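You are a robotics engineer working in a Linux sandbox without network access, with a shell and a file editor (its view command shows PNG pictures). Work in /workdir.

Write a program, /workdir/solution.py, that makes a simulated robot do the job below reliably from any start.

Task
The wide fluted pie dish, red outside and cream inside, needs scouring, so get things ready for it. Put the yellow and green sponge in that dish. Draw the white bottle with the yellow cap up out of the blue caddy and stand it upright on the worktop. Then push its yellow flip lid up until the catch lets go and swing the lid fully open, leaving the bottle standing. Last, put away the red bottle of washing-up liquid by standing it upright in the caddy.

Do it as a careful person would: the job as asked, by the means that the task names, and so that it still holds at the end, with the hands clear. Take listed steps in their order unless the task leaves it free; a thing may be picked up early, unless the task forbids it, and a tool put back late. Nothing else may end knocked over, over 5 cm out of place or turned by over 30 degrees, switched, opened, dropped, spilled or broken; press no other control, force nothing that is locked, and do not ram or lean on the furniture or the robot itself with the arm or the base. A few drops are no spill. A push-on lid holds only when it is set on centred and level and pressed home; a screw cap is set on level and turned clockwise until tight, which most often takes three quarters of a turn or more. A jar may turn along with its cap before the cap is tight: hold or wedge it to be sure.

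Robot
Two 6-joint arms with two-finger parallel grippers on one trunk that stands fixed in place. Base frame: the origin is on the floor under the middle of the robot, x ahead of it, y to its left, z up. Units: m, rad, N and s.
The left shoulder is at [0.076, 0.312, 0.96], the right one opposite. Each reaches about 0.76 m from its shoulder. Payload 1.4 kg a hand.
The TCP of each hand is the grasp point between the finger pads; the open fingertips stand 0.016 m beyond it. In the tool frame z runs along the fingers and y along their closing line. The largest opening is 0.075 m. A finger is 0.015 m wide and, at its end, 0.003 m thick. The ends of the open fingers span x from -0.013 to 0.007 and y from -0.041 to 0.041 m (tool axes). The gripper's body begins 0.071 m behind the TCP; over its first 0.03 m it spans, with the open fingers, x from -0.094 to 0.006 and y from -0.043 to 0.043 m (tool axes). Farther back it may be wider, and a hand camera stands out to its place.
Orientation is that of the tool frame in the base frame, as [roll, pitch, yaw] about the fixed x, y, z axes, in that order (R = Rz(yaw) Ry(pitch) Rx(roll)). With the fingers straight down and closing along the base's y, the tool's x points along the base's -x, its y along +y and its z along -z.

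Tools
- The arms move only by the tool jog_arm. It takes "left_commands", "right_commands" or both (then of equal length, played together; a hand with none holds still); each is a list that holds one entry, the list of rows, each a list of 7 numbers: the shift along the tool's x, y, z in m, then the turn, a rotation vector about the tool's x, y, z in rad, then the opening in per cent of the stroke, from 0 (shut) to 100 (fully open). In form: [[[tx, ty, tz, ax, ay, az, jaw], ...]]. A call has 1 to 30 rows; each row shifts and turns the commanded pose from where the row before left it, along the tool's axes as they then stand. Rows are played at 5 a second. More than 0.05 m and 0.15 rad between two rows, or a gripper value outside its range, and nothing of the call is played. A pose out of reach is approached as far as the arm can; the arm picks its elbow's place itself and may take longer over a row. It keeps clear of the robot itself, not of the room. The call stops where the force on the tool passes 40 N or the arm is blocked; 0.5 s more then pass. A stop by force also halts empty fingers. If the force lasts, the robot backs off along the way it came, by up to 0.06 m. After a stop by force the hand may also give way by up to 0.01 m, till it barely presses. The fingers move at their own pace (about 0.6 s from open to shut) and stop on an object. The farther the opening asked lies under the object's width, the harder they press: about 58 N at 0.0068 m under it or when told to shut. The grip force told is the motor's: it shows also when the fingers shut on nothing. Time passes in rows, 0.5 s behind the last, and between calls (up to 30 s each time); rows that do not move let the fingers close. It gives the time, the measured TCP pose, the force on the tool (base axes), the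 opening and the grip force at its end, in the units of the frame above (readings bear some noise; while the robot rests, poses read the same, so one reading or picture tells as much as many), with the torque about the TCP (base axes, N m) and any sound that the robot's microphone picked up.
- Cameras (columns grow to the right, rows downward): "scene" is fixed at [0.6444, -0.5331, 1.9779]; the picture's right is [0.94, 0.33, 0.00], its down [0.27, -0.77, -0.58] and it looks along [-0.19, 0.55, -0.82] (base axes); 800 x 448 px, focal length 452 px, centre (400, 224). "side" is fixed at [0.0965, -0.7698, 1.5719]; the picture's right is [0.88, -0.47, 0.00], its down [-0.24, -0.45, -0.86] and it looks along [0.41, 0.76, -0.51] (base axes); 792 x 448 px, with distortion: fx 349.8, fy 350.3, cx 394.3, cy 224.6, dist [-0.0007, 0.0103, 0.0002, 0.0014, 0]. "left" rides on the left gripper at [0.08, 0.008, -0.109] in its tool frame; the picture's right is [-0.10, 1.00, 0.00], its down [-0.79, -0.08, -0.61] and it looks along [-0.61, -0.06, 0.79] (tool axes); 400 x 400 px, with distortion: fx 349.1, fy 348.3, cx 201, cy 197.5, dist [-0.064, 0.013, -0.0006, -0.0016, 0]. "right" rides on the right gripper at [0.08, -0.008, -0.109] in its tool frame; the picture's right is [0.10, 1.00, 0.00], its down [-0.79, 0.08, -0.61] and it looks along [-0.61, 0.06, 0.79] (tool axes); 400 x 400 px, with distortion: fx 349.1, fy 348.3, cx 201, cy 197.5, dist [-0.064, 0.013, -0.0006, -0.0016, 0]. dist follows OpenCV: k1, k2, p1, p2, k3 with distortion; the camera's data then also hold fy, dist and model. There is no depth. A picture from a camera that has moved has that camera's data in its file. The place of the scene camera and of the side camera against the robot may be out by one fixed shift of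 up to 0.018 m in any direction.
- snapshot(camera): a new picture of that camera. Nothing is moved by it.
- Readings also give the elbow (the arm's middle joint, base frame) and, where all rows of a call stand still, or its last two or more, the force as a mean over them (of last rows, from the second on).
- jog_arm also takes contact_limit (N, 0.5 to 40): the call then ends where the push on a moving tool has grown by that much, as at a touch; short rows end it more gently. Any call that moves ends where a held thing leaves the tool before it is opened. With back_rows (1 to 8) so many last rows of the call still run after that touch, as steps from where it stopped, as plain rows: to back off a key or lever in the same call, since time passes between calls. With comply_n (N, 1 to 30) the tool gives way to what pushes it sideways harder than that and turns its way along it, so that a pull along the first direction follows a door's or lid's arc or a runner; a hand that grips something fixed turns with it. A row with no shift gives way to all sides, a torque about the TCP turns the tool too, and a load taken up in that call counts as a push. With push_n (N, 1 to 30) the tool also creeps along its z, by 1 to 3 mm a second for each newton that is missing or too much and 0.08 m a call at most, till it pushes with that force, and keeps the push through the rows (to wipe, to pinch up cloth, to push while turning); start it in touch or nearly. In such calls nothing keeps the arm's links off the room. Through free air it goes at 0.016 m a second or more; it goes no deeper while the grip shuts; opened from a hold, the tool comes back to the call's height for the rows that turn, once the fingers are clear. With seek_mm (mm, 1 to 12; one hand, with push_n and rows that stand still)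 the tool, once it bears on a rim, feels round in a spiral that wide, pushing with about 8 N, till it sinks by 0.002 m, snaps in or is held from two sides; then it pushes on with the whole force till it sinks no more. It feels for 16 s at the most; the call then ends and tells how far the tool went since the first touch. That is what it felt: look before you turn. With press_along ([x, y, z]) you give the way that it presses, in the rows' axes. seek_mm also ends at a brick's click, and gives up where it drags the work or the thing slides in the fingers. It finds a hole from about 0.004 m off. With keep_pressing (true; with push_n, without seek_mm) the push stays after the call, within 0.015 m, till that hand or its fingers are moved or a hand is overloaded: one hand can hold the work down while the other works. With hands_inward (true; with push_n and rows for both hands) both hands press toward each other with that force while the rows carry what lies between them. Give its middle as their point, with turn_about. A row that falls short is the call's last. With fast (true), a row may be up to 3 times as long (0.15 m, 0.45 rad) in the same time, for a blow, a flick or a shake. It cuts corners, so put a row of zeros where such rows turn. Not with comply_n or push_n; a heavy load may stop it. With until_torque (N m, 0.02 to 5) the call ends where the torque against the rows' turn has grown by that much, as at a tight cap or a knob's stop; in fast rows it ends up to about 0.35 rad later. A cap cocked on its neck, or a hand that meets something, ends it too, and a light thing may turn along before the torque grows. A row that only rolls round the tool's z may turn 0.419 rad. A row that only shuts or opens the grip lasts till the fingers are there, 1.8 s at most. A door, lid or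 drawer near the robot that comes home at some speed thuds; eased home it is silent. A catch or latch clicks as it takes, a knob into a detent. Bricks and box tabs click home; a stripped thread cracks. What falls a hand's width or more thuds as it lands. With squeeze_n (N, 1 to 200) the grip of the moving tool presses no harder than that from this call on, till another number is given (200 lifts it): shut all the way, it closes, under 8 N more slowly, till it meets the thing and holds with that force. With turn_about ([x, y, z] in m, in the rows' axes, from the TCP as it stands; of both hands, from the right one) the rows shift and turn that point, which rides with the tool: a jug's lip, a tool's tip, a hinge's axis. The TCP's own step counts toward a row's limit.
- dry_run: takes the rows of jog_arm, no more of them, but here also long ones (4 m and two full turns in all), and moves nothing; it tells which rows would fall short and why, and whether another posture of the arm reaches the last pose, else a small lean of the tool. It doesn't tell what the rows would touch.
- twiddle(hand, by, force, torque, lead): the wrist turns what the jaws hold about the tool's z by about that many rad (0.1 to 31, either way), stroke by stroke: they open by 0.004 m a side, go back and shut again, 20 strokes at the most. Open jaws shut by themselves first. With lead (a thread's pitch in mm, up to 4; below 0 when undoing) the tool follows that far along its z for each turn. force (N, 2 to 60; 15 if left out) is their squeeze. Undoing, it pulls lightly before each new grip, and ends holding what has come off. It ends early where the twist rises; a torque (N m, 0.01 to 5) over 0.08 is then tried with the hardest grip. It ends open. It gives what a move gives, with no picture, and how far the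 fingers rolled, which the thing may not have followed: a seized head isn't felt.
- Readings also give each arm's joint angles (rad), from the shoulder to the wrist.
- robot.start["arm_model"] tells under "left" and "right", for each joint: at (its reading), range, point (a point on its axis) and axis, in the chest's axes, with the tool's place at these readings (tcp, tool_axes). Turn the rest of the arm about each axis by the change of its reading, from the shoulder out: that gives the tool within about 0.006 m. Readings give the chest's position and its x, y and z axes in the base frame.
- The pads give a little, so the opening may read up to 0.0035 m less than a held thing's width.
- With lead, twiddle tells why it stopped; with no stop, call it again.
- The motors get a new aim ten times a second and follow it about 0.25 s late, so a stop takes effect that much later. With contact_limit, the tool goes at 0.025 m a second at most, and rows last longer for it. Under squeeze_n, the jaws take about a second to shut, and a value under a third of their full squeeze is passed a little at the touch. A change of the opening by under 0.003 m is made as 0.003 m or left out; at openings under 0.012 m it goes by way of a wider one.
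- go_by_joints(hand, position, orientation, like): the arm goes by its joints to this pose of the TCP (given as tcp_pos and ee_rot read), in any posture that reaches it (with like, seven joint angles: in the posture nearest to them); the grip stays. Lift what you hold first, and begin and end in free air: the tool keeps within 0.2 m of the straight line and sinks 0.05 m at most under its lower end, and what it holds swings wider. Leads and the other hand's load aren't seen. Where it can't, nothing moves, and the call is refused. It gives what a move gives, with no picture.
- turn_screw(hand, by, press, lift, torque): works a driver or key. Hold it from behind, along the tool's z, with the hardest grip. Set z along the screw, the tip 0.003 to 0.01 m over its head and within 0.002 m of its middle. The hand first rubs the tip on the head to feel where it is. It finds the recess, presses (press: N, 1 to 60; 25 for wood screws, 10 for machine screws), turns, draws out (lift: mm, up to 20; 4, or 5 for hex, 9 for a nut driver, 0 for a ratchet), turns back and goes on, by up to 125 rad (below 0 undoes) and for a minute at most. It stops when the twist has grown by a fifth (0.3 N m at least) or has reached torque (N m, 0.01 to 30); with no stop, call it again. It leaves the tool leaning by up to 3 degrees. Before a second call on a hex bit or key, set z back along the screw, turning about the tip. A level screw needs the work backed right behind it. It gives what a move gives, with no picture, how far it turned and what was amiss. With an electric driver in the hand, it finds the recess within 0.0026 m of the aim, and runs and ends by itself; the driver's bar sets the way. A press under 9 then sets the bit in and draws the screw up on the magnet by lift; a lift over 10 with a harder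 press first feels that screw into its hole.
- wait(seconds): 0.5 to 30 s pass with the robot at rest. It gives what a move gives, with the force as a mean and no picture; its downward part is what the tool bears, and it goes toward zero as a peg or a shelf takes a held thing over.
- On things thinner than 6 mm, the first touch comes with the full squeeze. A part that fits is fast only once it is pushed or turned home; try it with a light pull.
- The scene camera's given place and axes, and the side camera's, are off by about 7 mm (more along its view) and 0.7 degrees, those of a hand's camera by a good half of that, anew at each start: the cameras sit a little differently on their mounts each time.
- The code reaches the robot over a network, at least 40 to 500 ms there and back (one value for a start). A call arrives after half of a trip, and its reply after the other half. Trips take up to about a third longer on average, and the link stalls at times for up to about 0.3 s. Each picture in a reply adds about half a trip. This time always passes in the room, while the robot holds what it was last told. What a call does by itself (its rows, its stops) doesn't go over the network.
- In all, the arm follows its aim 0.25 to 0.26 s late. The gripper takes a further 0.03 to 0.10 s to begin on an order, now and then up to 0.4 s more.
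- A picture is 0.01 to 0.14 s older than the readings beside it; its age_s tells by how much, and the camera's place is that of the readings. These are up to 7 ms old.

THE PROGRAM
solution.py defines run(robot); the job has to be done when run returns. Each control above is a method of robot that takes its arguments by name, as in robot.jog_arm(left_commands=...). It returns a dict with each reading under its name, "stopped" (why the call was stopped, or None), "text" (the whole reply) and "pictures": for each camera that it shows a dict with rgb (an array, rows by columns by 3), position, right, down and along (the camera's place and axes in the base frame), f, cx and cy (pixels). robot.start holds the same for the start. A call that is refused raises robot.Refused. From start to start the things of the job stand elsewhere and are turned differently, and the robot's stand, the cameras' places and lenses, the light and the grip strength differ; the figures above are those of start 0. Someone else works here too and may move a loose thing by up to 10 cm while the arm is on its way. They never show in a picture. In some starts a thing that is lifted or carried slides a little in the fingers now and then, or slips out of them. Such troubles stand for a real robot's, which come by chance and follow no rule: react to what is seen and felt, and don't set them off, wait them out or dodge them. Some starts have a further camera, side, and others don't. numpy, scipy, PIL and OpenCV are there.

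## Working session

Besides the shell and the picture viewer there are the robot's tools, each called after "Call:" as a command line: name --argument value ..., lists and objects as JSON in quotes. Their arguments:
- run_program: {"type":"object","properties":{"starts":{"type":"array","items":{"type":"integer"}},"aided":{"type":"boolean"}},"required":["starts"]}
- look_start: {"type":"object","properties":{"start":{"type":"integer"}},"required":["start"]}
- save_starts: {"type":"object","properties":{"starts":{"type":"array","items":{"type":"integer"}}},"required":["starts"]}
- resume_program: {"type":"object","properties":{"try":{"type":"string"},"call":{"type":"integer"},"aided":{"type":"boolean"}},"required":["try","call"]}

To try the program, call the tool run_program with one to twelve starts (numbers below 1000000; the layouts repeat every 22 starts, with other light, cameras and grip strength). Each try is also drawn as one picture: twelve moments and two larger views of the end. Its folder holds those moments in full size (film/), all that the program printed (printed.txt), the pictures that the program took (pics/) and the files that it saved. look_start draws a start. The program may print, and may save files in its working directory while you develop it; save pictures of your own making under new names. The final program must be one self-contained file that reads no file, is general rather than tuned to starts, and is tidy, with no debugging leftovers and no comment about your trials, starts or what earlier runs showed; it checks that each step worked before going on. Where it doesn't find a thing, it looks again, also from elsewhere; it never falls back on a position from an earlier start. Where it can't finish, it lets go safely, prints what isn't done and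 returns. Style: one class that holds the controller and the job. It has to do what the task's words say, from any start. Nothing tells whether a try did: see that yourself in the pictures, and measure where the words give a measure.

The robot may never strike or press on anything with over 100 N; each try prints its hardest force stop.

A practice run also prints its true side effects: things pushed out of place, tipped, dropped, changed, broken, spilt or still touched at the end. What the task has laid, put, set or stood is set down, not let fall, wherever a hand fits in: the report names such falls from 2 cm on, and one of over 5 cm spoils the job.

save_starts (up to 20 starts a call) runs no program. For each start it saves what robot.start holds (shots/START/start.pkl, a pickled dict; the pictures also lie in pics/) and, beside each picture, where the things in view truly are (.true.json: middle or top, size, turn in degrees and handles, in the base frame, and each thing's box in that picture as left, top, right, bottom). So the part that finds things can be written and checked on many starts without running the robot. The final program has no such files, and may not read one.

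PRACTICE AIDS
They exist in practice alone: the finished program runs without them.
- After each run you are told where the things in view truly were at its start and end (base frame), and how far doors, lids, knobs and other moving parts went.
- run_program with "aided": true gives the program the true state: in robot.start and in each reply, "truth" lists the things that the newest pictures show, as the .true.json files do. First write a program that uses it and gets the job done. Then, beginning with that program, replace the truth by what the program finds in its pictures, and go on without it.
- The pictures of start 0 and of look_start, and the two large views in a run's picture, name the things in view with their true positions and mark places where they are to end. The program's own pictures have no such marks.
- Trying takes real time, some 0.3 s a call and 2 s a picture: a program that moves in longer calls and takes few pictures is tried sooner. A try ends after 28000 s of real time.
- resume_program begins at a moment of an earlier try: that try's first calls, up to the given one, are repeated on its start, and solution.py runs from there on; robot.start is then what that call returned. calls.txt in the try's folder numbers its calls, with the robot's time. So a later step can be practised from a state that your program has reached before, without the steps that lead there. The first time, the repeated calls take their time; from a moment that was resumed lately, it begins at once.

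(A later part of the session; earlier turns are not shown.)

```bash
cd /workdir; ls; wc -l src/*.py; cat src/a_geom.py src/b_shapes.py
```

```text
__pycache__
devlib.py
exp.py
job.py
job_old.py
pics
runs
shots
solution.py
src
src_old
start0
tools
view
  105 src/a_geom.py
   98 src/b_shapes.py
  191 src/c_vision.py
   96 src/d_arm.py
   53 src/e_room.py
   38 src/f_grips.py
  159 src/z1_motion.py
  125 src/z2_look.py
   93 src/z3_plan.py
  201 src/z4_steps.py
 1159 total
"""Gets things ready for scouring the pie dish.

The sponge goes into the dish, the white bottle comes out of the caddy and has its flip lid opened, and the red bottle
goes into the caddy. Things are found by fitting their silhouettes to the pictures: roughly with the fixed cameras,
then closely with the camera of the hand that is to take them. Units are m, rad and N.
"""
from types import SimpleNamespace

import cv2
import numpy as np
from scipy.spatial.transform import Rotation

UP = np.array([0.0, 0.0, 1.0])
DEG = np.pi / 180
TOP = 0.923             # height of the worktop
EDGE = 0.36             # x of the worktop's front edge


# ---------------------------------------------------------------- geometry

def unit(vector):
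    return vector / np.linalg.norm(vector, axis=-1, keepdims=True)


def turn(vector):
    """Rotation matrix (or a stack of them) of a rotation vector."""
    return Rotation.from_rotvec(vector).as_matrix()


def turn_between(a, b):
    """Rotation vector, in a's own axes, that leads from pose a to pose b."""
    return Rotation.from_matrix(a[:3, :3].T @ b[:3, :3]).as_rotvec()


def level(heading):
    """Horizontal unit vector with this heading."""
    return np.stack([np.cos(heading), np.sin(heading), np.zeros_like(heading)], -1)


def wrap(angle, period=2 * np.pi):
    return (angle + period / 2) % period - period / 2


def mesh(*axes):
    """Every combination of the given values, one to a row."""
    return np.stack(np.meshgrid(*axes, indexing='ij'), -1).reshape(-1, len(axes))


def frame(position, axes):
    """Pose (or stack of poses) as a 4 x 4 matrix."""
    position = np.asarray(position, float)
    pose = np.zeros(np.broadcast_shapes(position.shape[:-1], axes.shape[:-2]) + (4, 4))
    pose[..., :3, :3], pose[..., :3, 3], pose[..., 3, 3] = axes, position, 1
    return pose


def frame_of(state):
    """Pose of a thing from its state: [x, y, z of its foot, yaw, lean about x, lean about y]."""
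    return frame(state[..., :3], turn(state[..., [4, 5, 3]] * [1, 1, 0]) @ turn(state[..., 3:4] * UP))


def state_of(pose):
    """State of a thing that stands upright at this pose."""
    yaw = np.arctan2(pose[..., 1, :1], pose[..., 0, :1])
    return np.concatenate([pose[..., :3, 3], yaw, 0 * yaw, 0 * yaw], -1)


def carried(pose, points):
    """Points given in a pose's frame, in the base frame."""
    return points @ np.swapaxes(pose[..., :3, :3], -1, -2) + pose[..., None, :3, 3]


def placed(state, points):
    return carried(frame_of(state), points)


def shifted(pose, shift):
    return frame(pose[..., :3, 3] + shift, pose[..., :3, :3])


def distance(a, b):
    """How far two states or points lie apart on the worktop."""
    return np.linalg.norm((a - b)[..., :2], axis=-1)


def straight(start, end, count):
    """Evenly spaced poses on the way from one pose to another, without the first."""
    part = np.arange(1, count + 1)[:, None] / count
    return frame(start[:3, 3] + part * (end - start)[:3, 3], start[:3, :3] @ turn(part * turn_between(start, end)))


def minimise(cost, bounds, random, rounds=10, size=150):
    """Parameters within the bounds that make the cost least, by differential evolution."""
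    low, high = np.array(bounds, float).T
    trials = np.vstack([(low + high) / 2, random.uniform(low, high, (5 * size, len(low)))])
    costs = cost(trials)
    for done in range(rounds):
        keep = np.argsort(costs)[:20]
        base, plus, minus = trials[keep][random.integers(20, size=(3, size))]
        noise = random.normal(size=base.shape) * (high - low) * 0.06 * (1 - done / rounds)
        new = np.clip(base + (0.6 * (plus - minus) + noise) * (random.random(base.shape) < 0.7), low, high)
        trials, costs = np.vstack([trials[keep], new]), np.r_[costs[keep], cost(new)]
    return trials[costs.argmin()], costs.min()


# ---------------------------------------------------------------- the things

def ring(a, b, z, power=2.0, count=32):
    """Points of a level superellipse with half-axes a and b."""
    angle = np.linspace(0, 2 * np.pi, count, endpoint=False)
    circle = level(angle)
    return np.sign(circle) * abs(circle) ** (2 / power) * [a, b, 0] + z * UP


def rounded(a, b, radius, z):
    """Points of a level rectangle with half-sides a and b and rounded corners."""
    points = ring(radius, radius, z, count=24) @ turn(UP * np.pi / 24)
    return points + np.sign(points) * [a - radius, b - radius, 0]


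def piece(colour_name, *rings):
    """A convex piece of one colour. One without a colour only hides what lies behind it."""
    return colour_name, np.vstack(rings)


SPONGE = [piece('sponge', rounded(0.048, 0.0325, 0.004, 0.0), rounded(0.048, 0.0325, 0.004, 0.032))]
DISH = [piece('pale', ring(0.124, 0.124, 0.045))]
CADDY = [piece('blue', rounded(0.165, 0.115, 0.025, 0.0), rounded(0.18, 0.13, 0.035, 0.115)),
         piece('blue', mesh([-0.065, 0.065], [-0.004, 0.004], [0.115, 0.21]))]
WHITE_BODY = [piece('pale', ring(0.018, 0.018, 0.184), ring(0.0172, 0.0172, 0.191)),
              piece('pale', ring(0.027, 0.019, 0.17, 2.2), ring(0.018, 0.018, 0.184)),
              piece('pale', ring(0.04, 0.023, 0.135, 2.4), ring(0.039, 0.023, 0.148, 2.4),
                    ring(0.0355, 0.0222, 0.157, 2.3), ring(0.027, 0.019, 0.17, 2.2)),
              piece(None, ring(0.04, 0.023, 0.0, 2.4), ring(0.04, 0.023, 0.135, 2.4))]
RED_BOTTLE = [piece('red', ring(0.039, 0.025, 0.1, 2.4), ring(0.039, 0.025, 0.128, 2.4),
                    ring(0.0355, 0.0235, 0.14, 2.4), ring(0.0255, 0.019, 0.16, 2.2)),
              piece('red', ring(0.0255, 0.019, 0.16, 2.2), ring(0.016, 0.014, 0.18)),
              piece('red', ring(0.016, 0.014, 0.18), ring(0.012, 0.012, 0.196)),
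              piece('pale', ring(0.015, 0.015, 0.196), ring(0.015, 0.015, 0.211)),
              piece('pale', ring(0.009, 0.009, 0.211), ring(0.009, 0.009, 0.223), ring(0.007, 0.007, 0.225)),
              piece('red', ring(0.034, 0.023, 0.07, 2.4), ring(0.039, 0.025, 0.1, 2.4)),
              piece('red', ring(0.036, 0.022, 0.0, 2.4), ring(0.039, 0.025, 0.006, 2.4),
                    ring(0.039, 0.025, 0.04, 2.4), ring(0.034, 0.023, 0.07, 2.4))]

HINGE = np.array([0.0, 0.02, 0.207])        # the white bottle's y leads from the lid's tab to its hinge


def on_lid(angle, points):
    """Where points of the shut flip lid come to lie when it is open by this angle."""
    return (points - HINGE) @ turn([-angle, 0, 0]).T + HINGE


def lid_arc(angle):
    """Point under the lid at which a fingertip swings it at this angle, and the pitch of the fingers there."""
    radius = np.interp(angle, [10 * DEG, 60 * DEG], [0.033, 0.027])
    return on_lid(angle, HINGE + [0, -radius, 0.003]), np.interp(angle, [10 * DEG, 120 * DEG], [10 * DEG, 25 * DEG])


def white_bottle(angle):
    """The white bottle with its lid open by this angle."""
    lid = np.vstack([ring(0.0195, 0.0195, 0.205), ring(0.0195, 0.0195, 0.2135), ring(0.018, 0.018, 0.2148)])
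    return [piece('yellow', ring(0.0195, 0.0195, 0.191), ring(0.0195, 0.0195, 0.205)),
            piece('yellow', on_lid(angle, lid))] + WHITE_BODY


# shape, band, yaws: its silhouette, the width of the strip along it that is searched, and the yaws to try
# blocks: what it takes up, as [half length, half width, corner radius, height, wall or 0 if solid]
# height, spot, pitches, width, squeeze: where it is gripped, with which spot of the tool, and how
# weight, middle, hull: its weight, the height at which that acts, and points on its outside
THINGS = {
    'white bottle': SimpleNamespace(
        shape=white_bottle(0), band=0.005, yaws=np.array([0]),
        blocks=[[0.04, 0.023, 0.018, 0.16, 0], [0.028, 0.022, 0.021, 0.215, 0]],
        height=0.203, spot=(-0.007, 0, -0.002), grips=[(-5 * DEG, 15 * DEG), (0, 0), (0, 0)], width=0.039, squeeze=200,
        weight=6.5, middle=0.095, hull=np.vstack([ring(0.04, 0.023, z, 2.4, 8) for z in (0, 0.07, 0.14)])),
    'red bottle': SimpleNamespace(
        shape=RED_BOTTLE, band=0.005, yaws=np.arange(0, 180, 30),
        blocks=[[0.039, 0.025, 0.02, 0.15, 0], [0.025, 0.019, 0.018, 0.175, 0], [0.015, 0.015, 0.015, 0.226, 0]],
        height=0.203, spot=(-0.007, 0, -0.002), grips=[(-8 * DEG, 15 * DEG), (0, 0), (0, 0)], width=0.03, squeeze=200,
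        weight=5.0, middle=0.085, hull=np.vstack([ring(0.039, 0.025, z, 2.4, 8) for z in (0, 0.065, 0.13)])),
    'caddy': SimpleNamespace(
        shape=CADDY, band=0.012, yaws=np.array([0, -15, 15]), height=0.115,
        blocks=[[0.176, 0.126, 0.03, 0.118, 0.01], [0.17, 0.005, 0.002, 0.14, 0], [0.125, 0.005, 0.002, 0.18, 0],
                [0.085, 0.005, 0.002, 0.212, 0]]),
    'dish': SimpleNamespace(
        shape=DISH, band=0.008, yaws=np.array([0]), height=0.045, blocks=[[0.118, 0.118, 0.118, 0.046, 0.018]]),
    'sponge': SimpleNamespace(
        shape=SPONGE, band=0.007, yaws=np.arange(0, 180, 20), blocks=[[0.048, 0.033, 0.004, 0.032, 0]],
        height=0.02, spot=(0, 0, 0), grips=[(35 * DEG, 110 * DEG), (-18 * DEG, 18 * DEG), (-0.025, 0.025)], width=0.055, squeeze=10,
        weight=0.0, middle=0.016, hull=mesh([-0.048, 0, 0.048], [-0.032, 0.032], [0.0]))}

# Where things are set down: the floor's height, how high a thing has to be lifted to get in or out, and the bounds of
# its place (x and y in the site's frame), of how far it may lean, and of how far short of that place it may hover.
SITES = {
    'worktop': SimpleNamespace(floor=0.0, lift=0.045, bounds=[(EDGE + 0.08, 0.6), (-0.5, 0.3), (0, 0), (0, 0)]),
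    'dish': SimpleNamespace(floor=0.008, lift=0.07, bounds=[(-0.035, 0.035), (-0.035, 0.035), (0, 30 * DEG), (0, 0.07)]),
    'caddy': SimpleNamespace(floor=0.004, lift=0.15, bounds=[(-0.12, 0.12), (-0.066, -0.06), (0, 10 * DEG), (0, 0)])}
HEADINGS = (-120 * DEG, 120 * DEG)

# Bounds of the left hand's height and pitch on the white bottle, and of the right hand's slant to the lid.
LID_CHOICES = [(0.09, 0.115), (10 * DEG, 26 * DEG), (-20 * DEG, 20 * DEG)]
```

```bash
cd /workdir; cat src/c_vision.py src/d_arm.py
```

```text
# ---------------------------------------------------------------- pictures

def make_view(picture):
    """A picture with its camera; axes holds the camera's right, down and along as rows."""
    rgb = cv2.GaussianBlur(np.asarray(picture['rgb'], np.float32), (0, 0), 0.7)
    pixels = rgb[::4, ::4].reshape(-1, 3) + 1
    grey = pixels[(pixels.min(1) > 0.65 * pixels.max(1)) & (pixels.max(1) < 245)]
    rgb /= np.median(np.vstack([grey / grey.mean(1, keepdims=True), np.ones((100, 3))]), 0)
    return SimpleNamespace(
        rgb=rgb, clear=np.ones(rgb.shape[:2], np.float32), colours={}, glint=1,
        position=np.array(picture['position'], float),
        axes=Rotation.from_matrix([picture['right'], picture['down'], picture['along']]).as_matrix(),
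        focal=np.array([picture['f'], picture.get('fy', picture['f'])]), centre=np.array([picture['cx'], picture['cy']]),
        dist=np.array(picture.get('dist', np.zeros(5)), float))


def project(view, points):
    local = (points - view.position) @ view.axes.T
    xy = np.clip(local[..., :2] / np.maximum(local[..., 2:], 0.005), -2.5, 2.5)
    x, y = xy[..., 0], xy[..., 1]
    r2 = x * x + y * y
    k1, k2, p1, p2, k3 = view.dist
    gain = 1 + r2 * (k1 + r2 * (k2 + r2 * k3))
    bent = np.stack([x * gain + 2 * p1 * x * y + p2 * (r2 + 2 * x * x),
                     y * gain + 2 * p2 * x * y + p1 * (r2 + 2 * y * y)], -1)
    return bent * view.focal + view.centre


def hide(view, points):
    """Mark the part of the picture behind a convex body as telling nothing."""
    cv2.fillConvexPoly(view.clear, cv2.convexHull(np.round(project(view, points)).astype(np.int32)), 0)


def sample(image, pixels):
    """Image values at fractional pixels; zero outside the picture."""
    flat = pixels.reshape(-1, 2).astype(np.float32)
    count = len(flat)
    flat = np.pad(flat, ((0, 1024 - count % 1024), (0, 0)))
    values = cv2.remap(image, flat.reshape(-1, 1024, 2), None, cv2.INTER_LINEAR, borderValue=0)
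    return values.ravel()[:count].reshape(pixels.shape[:-1])


def colour(view, name):
    """How strongly each pixel shows the colour, and whether it counts as that colour."""
    if name not in view.colours:
        r, g, b = np.moveaxis(view.rgb, 2, 0)
        if name == 'sponge':
            (yellow, is_yellow), (green, is_green) = colour(view, 'yellow'), colour(view, 'green')
            strength, member = np.maximum(yellow, 2 * green), is_yellow + is_green > 0
        elif name == 'blue':
            strength = b - r
            member = (strength > 0.33 * b + 6) & (b - g > 0.17 * b + 2)
        elif name == 'red':
            strength = r - np.maximum(g, b)
            member = strength > 0.45 * r + 8
        elif name == 'yellow':
            strength = np.minimum(r, g) - b
            member = (strength > 0.26 * r + 8) & (g > 0.66 * r)
        elif name == 'green':
            strength = g - (r + b) / 2
            member = (g - r > 0.1 * g + 3) & (g - b > 0.12 * g + 3)
        elif name == 'pale':
            strength = view.rgb.min(2)
            member = (strength > 100) & (strength > 0.6 * view.rgb.max(2))
        else:
            strength = -60 * np.log(g + 10)
            member = g < 0.8 * cv2.dilate(g, np.ones((15, 15), np.uint8))
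        images = strength, member.astype(np.float32)
        if name in ('yellow', 'red', 'blue'):
            kernel = cv2.getStructuringElement(cv2.MORPH_ELLIPSE, (view.glint, view.glint))
            images = [cv2.morphologyEx(image, cv2.MORPH_CLOSE, kernel) for image in images]
        view.colours[name] = images
    return view.colours[name]


def outline(view, shape, state, count=90):
    """Points on a shape's silhouette (in its own frame), their outward normals in the picture and their colours."""
    pose = frame_of(state)
    pixels = [project(view, carried(pose, points)) for _, points in shape]
    hulls = [cv2.convexHull(p.astype(np.float32), returnPoints=False)[:, 0] for p in pixels]
    sides = [np.roll(p[hull], -1, 0) - p[hull] for p, hull in zip(pixels, hulls)]
    lengths = [np.linalg.norm(side, axis=1) + 1e-9 for side in sides]
    normals = [np.c_[side[:, 1], -side[:, 0]] / length[:, None] for side, length in zip(sides, lengths)]
    spacing = max(1.5, np.linalg.norm([length.sum() for length, (name, _) in zip(lengths, shape) if name]) / count)
    found = []
    for i, (name, points) in enumerate(shape):
        if name is None:
            continue
        ends = np.cumsum(lengths[i])
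        along = np.arange(0, ends[-1], spacing)
        side = np.searchsorted(ends, along, 'right')
        part = (1 - (ends[side] - along) / lengths[i][side])[:, None]
        spots = points[hulls[i][side]] * (1 - part) + points[np.roll(hulls[i], -1)[side]] * part
        beyond = project(view, carried(pose, spots)) + 1.5 * normals[i][side]
        keep = np.ones(len(spots), bool)
        for j, (other, _) in enumerate(shape):
            if j != i:
                gap = ((beyond[:, None] - pixels[j][hulls[j]]) * normals[j]).sum(2).max(1)
                keep &= gap > (0 if other == name or j > i else -3)
        found.append((spots[keep], normals[i][side][keep], np.full(keep.sum(), name, object)))
    return [np.concatenate(column) for column in zip(*found)]


def search(view, shape, states, shifts, band):
    """Among the states, each moved by each shift, the one that best has the shape's colours just inside its
    silhouette and not just outside. Gives its score and that state."""
    blur = 0.5 * band * view.focal[0] / np.linalg.norm(placed(states[len(states) // 2], shape[0][1]).mean(0) - view.position)
    images = {name: cv2.GaussianBlur(colour(view, name)[1] * view.clear, (0, 0), np.clip(blur, 0.5, 10))
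              for name, _ in shape if name}
    best = 0.0, states[0]
    for state in states:
        spots, normals, names = outline(view, shape, state, 44)
        points, outward = placed(state, spots), band * normals @ view.axes[:2]
        score = np.zeros(len(shifts))
        for name in set(names):
            mine = names == name
            inside = sample(images[name], project(view, (points - outward)[mine] + shifts[:, None]))
            outside = sample(images[name], project(view, (points + outward)[mine] + shifts[:, None]))
            score += (inside - outside).sum(1) / len(points)
        if score.max() > best[0]:
            best = score.max(), state + np.r_[shifts[score.argmax()], 0, 0, 0]
    return best


def edges(view, name, pixels, normals, reach):
    """How far along each normal the colour ends; NaN where it does not within reach."""
    strength, member = colour(view, name)
    steps = np.arange(-reach - 3, reach + 3.1, 0.5)
    line = pixels[:, None] + steps[:, None] * normals[:, None]
    values, within, clear = sample(strength, line), sample(member, line), sample(view.clear, line)
    fall = np.maximum(values[:, 4:-8] - values[:, 8:-4], 0)
    wanted = (within[:, :-12] + within[:, 2:-10] > 0.8) & (within[:, 12:] < 0.6) & (clear[:, 12:] > 0.9)
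    steps = steps[6:-6]
    merit = fall * wanted * np.exp(-0.5 * (steps / reach) ** 2)
    weight = fall ** 2 * (abs(steps - steps[merit.argmax(1)][:, None]) < 1.6) + 1e-9
    return np.where(merit.max(1) > 2, (weight * steps).sum(1) / weight.sum(1), np.nan)


def fit(view, shape, state, prior, spread, reaches=(10, 7, 5, 3, 3, 3)):
    """Pull the shape's silhouette onto its colours' edges. Gives the state and the share of the edges that was found."""
    spread, support = np.maximum(spread, 1e-6), 0.0
    for reach in reaches:
        spots, normals, names = outline(view, shape, state)
        pixels, *moved = project(view, placed(state + 1e-5 * np.eye(7, 6, -1), spots))
        misses = np.full(len(spots), np.nan)
        for name in set(names):
            mine = names == name
            misses[mine] = edges(view, name, pixels[mine], normals[mine], reach)
        seen = sample(view.clear, pixels) > 0.9
        good = seen & np.isfinite(misses)
        rows, misses = ((np.array(moved) - pixels) * normals).sum(2).T[good] / 1e-5, misses[good]
        support = (abs(misses) < 2).sum() / max(seen.sum(), 0.4 * len(seen), 1)
        change = np.zeros(6)
        for scale in (0.7 * reach, 0.45 * reach, 0.3 * reach):
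            weight = 0.25 / (1 + ((misses - rows @ change) / scale) ** 2) ** 2
            change = np.linalg.solve(rows.T @ (rows * weight[:, None]) + np.diag(spread ** -2),
                                     rows.T @ (weight * misses) + (prior - state) / spread ** 2)
        state = state + change
    return state, support


def find(view, thing, known=None, heights=(0.0,)):
    """State of a thing that stands near a known state, or anywhere on the worktop; None if the picture doesn't show it."""
    if known is None:
        steps = np.arange(-0.08, 0.08, 0.008)
        states = mesh(np.arange(EDGE + 0.06, 0.9, 0.16), np.arange(-0.64, 0.6, 0.16), [TOP], (thing.yaws - 90) * DEG, [0], [0])
    else:
        steps = np.arange(-0.12, 0.121, 0.006)
        states = known + np.outer(thing.yaws * DEG, np.eye(6)[3])
    score, state = search(view, thing.shape, states, mesh(steps, steps, heights), thing.band)
    spread = [0.02, 0.02, np.ptp(heights) / 4, 0.3 if len(thing.yaws) > 1 else 0, 0, 0]
    state, support = fit(view, thing.shape, state, state, spread, (4, 3, 3))
    return state if score > 0.25 and support > 0.35 else None


def locate(view, shape, height, guess, yaws, reach):
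    """State of a thing that a hand's camera sees from close by, within reach of a guess; and how well it fits.

    The hand's readings are some degrees off, so the thing may seem to lean; its point at the given height counts."""
    shape = [(name, points - height * UP) for name, points in shape]
    guess = guess + np.r_[height * UP, 0, 0, 0]
    ray = unit(guess[:3] - view.position)
    across = unit(np.cross(ray, view.axes[0]))
    steps = np.arange(-reach, reach + 1e-6, 0.004)
    shifts = mesh(steps, steps, np.linspace(-reach, reach, 5)) @ np.array([across, np.cross(ray, across), ray])
    _, state = search(view, shape, guess + np.outer(yaws * DEG, np.eye(6)[3]), shifts, 0.005)
    prior = np.r_[guess[:3], state[3:]]
    state, support = fit(view, shape, state, prior, [0.03, 0.03, 0.03, 0.3 if len(yaws) > 1 else 0.1, 0.06, 0.06])
    return np.r_[state[:3] - height * UP, guess[3] + wrap(state[3] - guess[3], np.pi), 0, 0], support


# ---------------------------------------------------------------- the arms

BASE = {'left': np.array([0.06, 0.3, 0.96]), 'right': np.array([0.06, -0.3, 0.96])}
OTHER = {'left': 'right', 'right': 'left'}
SHOULDER, UPPER, FORE, WRIST = 0.02, 0.264, np.hypot(0.245, 0.06), 0.074
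CRANK = np.arctan2(0.06, 0.245)
WRIST_TO_TCP = np.array([0.044, 0.0, 0.166])
LOWEST = np.array([-2.0, -1.536, CRANK + 0.1, -1.536, -1.536, -2.06])
HIGHEST = np.array([2.0, 2.06, 3.05, 1.536, 1.536, 2.06])
STIFFNESS = np.array([80.0, 80.0, 80.0, 10.0, 10.0, 10.0])        # N m / rad
FRICTION = np.array([0.008, 0.014, 0.012, 0.007, 0.008, 0.006])   # rad that a moving joint trails its aim
STROKE = 0.075

# Corners of one open finger's tip, of that whole finger and of the palm, in the tool frame.
FINGERTIP = np.array([[0.0058, 0.0463, -0.014], [0.0055, 0.0428, 0.002], [0.005, 0.0402, 0.016],
                      [0.0042, 0.0378, 0.016], [-0.0065, 0.0376, 0.016], [-0.02, 0.0376, 0.001]])
FINGER = np.vstack([FINGERTIP, [[0.007, 0.066, -0.056], [0.007, 0.0376, -0.056], [-0.065, 0.0376, -0.04],
                                [-0.065, 0.06, -0.056]]])
PALM = mesh([-0.1, 0.007], [-0.07, 0.07], [-0.056, -0.06])
NAIL = (-0.0015, 0.0, 0.016)        # the end of the shut fingers
MIRROR = np.array([1, -1, 1])


def pointing(heading, pitch, roll=0.0):
    """Tool axes with the fingers along a heading and pitched down; at zero roll they close level, camera below."""
    heading, pitch, roll = np.broadcast_arrays(heading, pitch, roll)
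    angles = np.stack([heading, pitch + np.pi / 2, roll], -1)
    return Rotation.from_euler('ZYZ', angles.reshape(-1, 3)).as_matrix().reshape(heading.shape + (3, 3))


def reaching(point, axes, spot):
    """The pose with these axes that puts a spot of the tool on a point."""
    return frame(point - axes @ np.asarray(spot, float), axes)


def backed(pose, way):
    """The pose drawn back along the fingers."""
    return shifted(pose, -way * pose[..., :3, 2])


def resting(hand, heading=0.0, pitch=30 * DEG):
    """A pose in front of the worktop, facing it."""
    return frame(BASE[hand] + 0.22 * level(heading) + 0.22 * UP, pointing(heading, pitch))


def forward(hand, joints):
    """The tool's pose, and a point on each joint's axis with its direction."""
    swing, lift, elbow, bend, side, roll = np.moveaxis(joints[..., None], -2, 0)
    out = level(swing[..., 0])
    across = np.cross(UP, out)
    shoulder = BASE[hand] + SHOULDER * out
    middle = shoulder + UPPER * (np.sin(lift) * out + np.cos(lift) * UP)
    slope = lift + elbow - CRANK
    cuff = middle + FORE * (np.sin(slope) * out + np.cos(slope) * UP)
    ahead = np.sin(lift + elbow + bend) * out + np.cos(lift + elbow + bend) * UP
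    wrist = cuff + WRIST * ahead
    under = np.cross(across, ahead)
    z = np.cos(side) * ahead + np.sin(side) * across
    x = np.cos(roll) * under + np.sin(roll) * np.cross(z, under)
    axes = np.stack([x, np.cross(z, x), z], -1)
    return (frame(wrist + axes @ WRIST_TO_TCP, axes),
            np.stack([BASE[hand] + 0 * out, shoulder, middle, cuff, wrist, wrist], -2),
            np.stack([UP + 0 * out, across, across, across, -under, z], -2))


def inverse(hand, pose):
    """Joint angles for a pose. Out of reach, the elbow comes out beyond its range, the more the farther."""
    x, z = pose[..., :3, 0], pose[..., :3, 2]
    wrist = pose[..., :3, 3] - pose[..., :3, :3] @ WRIST_TO_TCP - BASE[hand]
    swing = np.arctan2(wrist[..., 1], wrist[..., 0])
    out = level(swing)
    side = np.arcsin(np.clip((z * np.cross(UP, out)).sum(-1), -1, 1))
    pitch = np.arctan2(-z[..., 2], (z * out).sum(-1))
    under = -np.sin(pitch)[..., None] * out - np.cos(pitch)[..., None] * UP
    roll = np.arctan2((x * np.cross(z, under)).sum(-1), (x * under).sum(-1))
    far = (wrist * out).sum(-1) - SHOULDER - WRIST * np.cos(pitch)
    high = wrist[..., 2] + WRIST * np.sin(pitch)
    span = np.hypot(far, high)
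    lift = np.arctan2(far, high) - np.arccos(np.clip((span ** 2 + UPPER ** 2 - FORE ** 2) / (2 * span * UPPER), -1, 1))
    elbow = CRANK + np.arccos(np.clip((span ** 2 - UPPER ** 2 - FORE ** 2) / (2 * UPPER * FORE), -1, 1))
    bend = pitch + np.pi / 2 - lift - elbow
    return np.stack([swing, lift, elbow - 5 * np.maximum(span - UPPER - FORE, 0), bend, side, roll], -1)


def slack(joints):
    """How far the joints are from the nearest end of their ranges."""
    return np.minimum(joints - LOWEST, HIGHEST - joints).min(-1)


def yielding(hand, joints, force, spot=(0.0, 0.0, 0.0)):
    """How far each soft joint gives under a force that acts at a spot of the tool."""
    pose, points, axes = forward(hand, joints)
    lever = carried(pose, np.array([spot], float)) - points
    return (axes * np.cross(lever, np.asarray(force, float)[..., None, :])).sum(-1) / STIFFNESS
```

```bash
cd /workdir; cat src/e_room.py src/f_grips.py src/z1_motion.py
```

```text
# ---------------------------------------------------------------- room to move

# Balls [x, y, z, radius] in the tool frame; a finger's are given for shut jaws.
FINGER_BALLS = np.array([[-0.001, 0.001, 0.010, 0.006], [-0.007, 0.002, -0.004, 0.011], [-0.005, 0.005, -0.024, 0.012],
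                         [-0.03, 0.005, -0.024, 0.012], [-0.008, 0.013, -0.045, 0.015], [-0.05, 0.013, -0.045, 0.015]])
HAND_BALLS = np.vstack([mesh([-0.012, -0.05, -0.085], [-0.027, 0, 0.027], [-0.078], [0.02]),
                        mesh([-0.044], [0], [-0.11, -0.14, -0.17], [0.036]),
                        mesh([0, 0.025, 0.05], [0], [-0.123], [0.012]), [[0.081, 0, -0.118, 0.022]]])

# A block is a state with [half length, half width, corner radius, height over the worktop, wall or 0 if solid].
FURNITURE = [(np.array([EDGE + 1, 0, 0, 0]), [1, 2, 0.001, 0, 0]), (np.zeros(4), [0.05, 0.05, 0.05, 1, 0])]


def arm_balls(hand, joints, opening):
    """Centres and radii of balls that cover the fingers, then the hand and the forearm."""
    pose, points, _ = forward(hand, joints)
    finger = FINGER_BALLS + [0, opening / 2, 0, 0]
    balls = np.vstack([finger, finger * [*MIRROR, 1], HAND_BALLS])
    part = np.linspace(0, 1, 6)[:, None]
    forearm = points[..., 2:3, :] * (1 - part) + points[..., 3:4, :] * part
    return np.concatenate([carried(pose, balls[:, :3]), forearm], -2), np.r_[balls[:, 3], np.full(len(part), 0.045)]


def room(centres, radii, blocks):
    """Least distance from the balls to the blocks; below zero inside one."""
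    xs, ys, zs = np.ascontiguousarray(np.moveaxis(centres - TOP * UP, -1, 0), np.float32)
    least = np.ones(xs.shape, np.float32)
    for state, (length, width, corner, height, wall) in blocks:
        x, y, yaw = (state[..., i, None].astype(np.float32) for i in (0, 1, 3))
        u = abs((xs - x) * np.cos(yaw) + (ys - y) * np.sin(yaw)) - (length - corner)
        v = abs((ys - y) * np.cos(yaw) - (xs - x) * np.sin(yaw)) - (width - corner)
        beside = corner_distance(u, v) - corner
        least = np.minimum(least, corner_distance(abs(beside) - wall / 2 if wall else beside, zs - height))
    return (least - radii).min(-1)


def corner_distance(u, v):
    """Signed distance from the quadrant in which u and v are both negative."""
    return np.sqrt(np.maximum(u, 0) ** 2 + np.maximum(v, 0) ** 2) + np.minimum(np.maximum(u, v), 0)


def apart(first, second):
    """Least distance between two sets of balls."""
    (a, a_radii), (b, b_radii) = [(centres.astype(np.float32), radii.astype(np.float32)) for centres, radii in (first, second)]
    squares = (a * a).sum(-1)[..., :, None] + (b * b).sum(-1)[..., None, :] - 2 * a @ np.swapaxes(b, -1, -2)
    return (np.sqrt(np.maximum(squares, 0)) - a_radii[:, None] - b_radii).min((-1, -2))


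def crowding(margin):
    """Cost of a margin: 1 for none, falling off quickly with room to spare."""
    return np.exp(-np.maximum(margin, 0) / 0.012) + np.maximum(-margin, 0) / 0.003


# ---------------------------------------------------------------- grips; all of these take stacks of choices as well

def grip_on(name, state, choice):
    """The tool's pose on a thing, for a choice of [heading, pitch, tilt, way off its middle]."""
    (heading, pitch, tilt, off), thing = choice.T, THINGS[name]
    if name == 'sponge':
        heading = heading - wrap(heading - state[..., 3], np.pi)
    point = state[..., :3] + (thing.height + 0.02 * abs(tilt))[..., None] * UP - off[..., None] * level(heading)
    return reaching(point, turn(tilt[..., None] * level(heading)) @ pointing(heading, pitch), thing.spot)


def held_as(name, state, choice):
    """The tool's pose in the frame of the thing it holds; the pads take out the tilt as they shut."""
    return np.linalg.inv(frame_of(state)) @ grip_on(name, state, choice * [1, 1, 0, 1])


def landing(name, site, origin, grip, choice):
    """A held thing's poses over a site and on it, for a choice of [x, y, lean, way short, the hand's heading]."""
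    x, y, lean, short, heading = choice.T
    yaw = origin[..., 3]
    foot = origin[..., :3] + x[..., None] * level(yaw) + y[..., None] * level(yaw + np.pi / 2) + SITES[site].floor * UP
    upright = turn((heading - np.arctan2(-grip[..., 0, 1], grip[..., 1, 1]))[..., None] * UP)
    leaning = frame(foot + 0.045 * np.sin(lean)[..., None] * UP, turn(lean[..., None] * level(heading - np.pi / 2)) @ upright)
    hover = shifted(leaning, SITES[site].lift * UP - short[..., None] * level(heading))
    return hover, leaning if name == 'sponge' else frame(foot, upright)


def holding(state, choice):
    """The left hand's pose on the white bottle's body, for a choice within LID_CHOICES."""
    height, pitch, _ = choice.T
    return frame_of(state) @ reaching(height[..., None] * UP, pointing(0.0, pitch), (0, 0, 0.008))


def touching(state, choice, point, pitch=0.0):
    """The right hand's pose, flat on its side, with the end of its shut fingers at a point of the white bottle."""
    return frame_of(state) @ reaching(np.array(point), pointing(np.pi / 2 + choice.T[2], pitch, np.pi / 2), NAIL)


# ---------------------------------------------------------------- the controller and the job

class Job:
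    """Things are kept where the scene camera sees them; each arm has an offset from there to its own readings."""

    def __init__(self, robot):
        self.robot = robot
        self.reading = dict(robot.start)
        self.random = np.random.default_rng(0)
        self.things = {}
        self.unsure = set(THINGS)       # things that have to be seen again before their place is relied on
        self.lid = 0.0                  # the flip lid's angle when it was last seen
        self.border = None              # y beyond which other things may stand on the worktop
        self.registered = False
        self.arms = {}
        for hand in BASE:
            pose = self.pose(hand)
            # model: each joint's friction, each joint's steady offset, and the weight in the hand
            self.arms[hand] = SimpleNamespace(
                aim=pose, goal=inverse(hand, pose), sense=np.zeros(6), jaw=100.0, force=np.zeros(3), spot=np.zeros(3),
                model=np.r_[FRICTION, np.zeros(7)], doubt=np.diag(np.r_[0.6 * FRICTION, 0.3 * FRICTION, 0] ** 2),
                offset=np.zeros(3), mount=np.zeros(6), seen=None, holds=None, grip=None)

    # ---- readings

    def pose(self, hand):
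        axes = Rotation.from_euler('xyz', self.reading[hand + '_ee_rot']).as_matrix()
        return frame(self.reading[hand + '_tcp_pos'], axes)

    def joints(self, hand):
        return inverse(hand, self.pose(hand))

    def gap(self, hand):
        return self.reading[hand + '_finger_gap']

    def target(self, hand):
        """The pose that the tool was last sent to."""
        return forward(hand, self.arms[hand].goal)[0]

    def miss(self, hand):
        return (self.pose(hand) - self.target(hand))[:3, 3]

    # ---- moving

    def jog(self, hand, rows, **options):
        arm = self.arms[hand]
        rows = [[*map(float, row), arm.jaw] for row in rows]
        self.reading.update(self.robot.jog_arm(**{hand + '_commands': [rows]}, **options))
        if self.reading['stopped']:
            arm.aim, arm.goal, arm.force = self.pose(hand), self.joints(hand), np.zeros(3)
            raise RuntimeError(f"the {hand} arm stopped: {self.reading['stopped']}")

    def play(self, hand, goals, force=None):
        """Lead the joints through the goals, one a row, aiming off for friction and for the force on the tool.

        Without a force the move is through free air, and where it ends teaches the arm's model."""
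        arm, free = self.arms[hand], force is None
        force = -arm.model[12] * UP if free else force
        goals = np.atleast_2d(goals)
        if slack(goals).min() < -0.02:
            raise RuntimeError(f'a pose is out of reach of the {hand} arm')
        forces = np.linspace(force if free else arm.force, force, len(goals) + 1)[1:]
        rows, before = [], self.joints(hand)
        for goal, give in zip(goals, yielding(hand, goals, forces, arm.spot)):
            moves = abs(goal - before) > 0.002
            arm.sense, before = np.where(moves, np.sign(goal - before), arm.sense), np.where(moves, goal, before)
            aim = forward(hand, np.clip(goal - give + arm.sense * arm.model[:6] + arm.model[6:12], LOWEST, HIGHEST))[0]
            way = max(np.linalg.norm((aim - arm.aim)[:3, 3]) / 0.049, np.linalg.norm(turn_between(arm.aim, aim)) / 0.148)
            for pose in straight(arm.aim, aim, int(way) + 1):
                rows.append([*(pose - arm.aim)[:3, 3] @ arm.aim[:3, :3], *turn_between(arm.aim, pose)])
                arm.aim = pose
        arm.goal, arm.force = goals[-1], force
        rows.append(np.zeros(6))
        for first in range(0, len(rows), 30):
            self.jog(hand, rows[first:first + 30])
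        if arm.holds and self.gap(hand) < 0.4 * THINGS[arm.holds].width:
            raise RuntimeError(f'the {arm.holds} has left the {hand} hand')
        if free:
            self.learn(hand)

    def learn(self, hand):
        """Kalman step on the arm's model, from how far the resting joints stand off their aims."""
        arm, joints = self.arms[hand], self.joints(hand)
        rows = np.c_[np.diag(arm.sense), np.eye(6), -yielding(hand, joints, -UP, arm.spot)]
        arm.doubt += np.diag(np.r_[0.08 * FRICTION, 0.15 * FRICTION, 0] ** 2)
        gain = arm.doubt @ rows.T @ np.linalg.inv(rows @ arm.doubt @ rows.T + np.diag((0.3 * FRICTION) ** 2))
        arm.model += gain @ np.clip(inverse(hand, arm.aim) - joints - rows @ arm.model, -0.05, 0.05)
        arm.doubt -= gain @ rows @ arm.doubt

    def bear(self, hand, weight):
        """Tell the arm's model what the hand is expected to bear from now on."""
        arm = self.arms[hand]
        arm.doubt[12, :] = arm.doubt[:, 12] = 0
        arm.model[12], arm.doubt[12, 12] = weight, (0.15 * weight) ** 2

    def line(self, hand, pose, step=0.025, force=None):
        """Move the tool straight to a pose, slowing down at the end."""
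        start = self.target(hand)
        way = np.linalg.norm((pose - start)[:3, 3]) + 0.2 * np.linalg.norm(turn_between(start, pose))
        poses = straight(start, pose, 4 * (int(way / step) + 1))
        self.play(hand, inverse(hand, poses[[*range(2, len(poses), 4), -1]]), force)

    def swing(self, hand, *postures, step=0.11):
        """Move the joints evenly through these postures."""
        corners = np.array([self.arms[hand].goal, *postures])
        ways = np.r_[0, np.cumsum(abs(np.diff(corners, axis=0)).max(1) + 1e-6)]
        stops = np.linspace(0, ways[-1], int(ways[-1] / step) + 2)[1:]
        self.play(hand, np.transpose([np.interp(stops, ways, angles) for angles in corners.T]))

    def settle(self, hand, within=0.0015):
        """In free air, aim again until the tool reads where it should be."""
        for _ in range(3):
            if np.linalg.norm(self.miss(hand)) > within:
                self.play(hand, self.arms[hand].goal)

    def jaws(self, hand, opening, squeeze=200):
        self.arms[hand].jaw = 100 * opening / STROKE
        self.jog(hand, np.zeros((3, 6)), squeeze_n=squeeze)

    def travel(self, hand, pose):
        """Move to a pose by a way that keeps clear of the things and of the other arm, and keeps a bottle upright."""
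        arm, other = self.arms[hand], OTHER[hand]
        start, end = arm.goal, inverse(hand, pose)
        blocks, opening = self.blocks(hand, self.things, arm.holds), self.gap(hand)
        centres, radii = arm_balls(other, self.joints(other), self.gap(other))
        other_arm = centres + arm.offset - self.arms[other].offset, radii

        def corners(detours):
            return np.linspace(start, end, 4) + np.pad(detours.reshape(-1, 2, 6), ((0, 0), (1, 1), (0, 0)))

        def margins(detours, count):
            joints = np.linspace(corners(detours)[:, :-1], corners(detours)[:, 1:], count + 1)[1:]
            found = [self.margin(hand, joints, opening, blocks, arm.model[12]),
                     apart(arm_balls(hand, joints, opening), other_arm)]
            if arm.holds:
                load = forward(hand, joints)[0] @ np.linalg.inv(arm.grip)
                found.append(self.load_margin(hand, arm.holds, load, blocks + FURNITURE))
                if arm.holds != 'sponge':
                    found.append(0.2 * (25 * DEG - np.arccos(np.clip(load[..., 2, 2], -1, 1))))
            return np.min(found, 0)

        def cost(detours):
            length = np.linalg.norm(np.diff(corners(detours), axis=1), axis=2).sum(1)
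            return crowding(margins(detours, 8) - 0.02).mean((0, 2)) + 0.1 * length

        detours = np.zeros((1, 12))
        for enough, spread in ((0.04, 0.3), (0.01, 0.6), (0.003, 1.0)):
            if margins(detours, 20).min() < enough:
                found, least = minimise(cost, [(-spread, spread)] * 12, self.random, rounds=16, size=50)
                detours = found[None] if least < cost(detours)[0] else detours
        margin = margins(detours, 20)
        if margin.min() < min(0, margin[0, 0, 0] - 0.003, margin[-1, 0, -1] - 0.003):
            raise RuntimeError(f'there is no clear way for the {hand} arm')
        self.swing(hand, *corners(detours)[0, 1:], step=0.07 if arm.holds else 0.11)

    def park(self, hand):
        if abs(self.arms[hand].goal - inverse(hand, resting(hand))).max() > 0.01:
            self.travel(hand, resting(hand))
```

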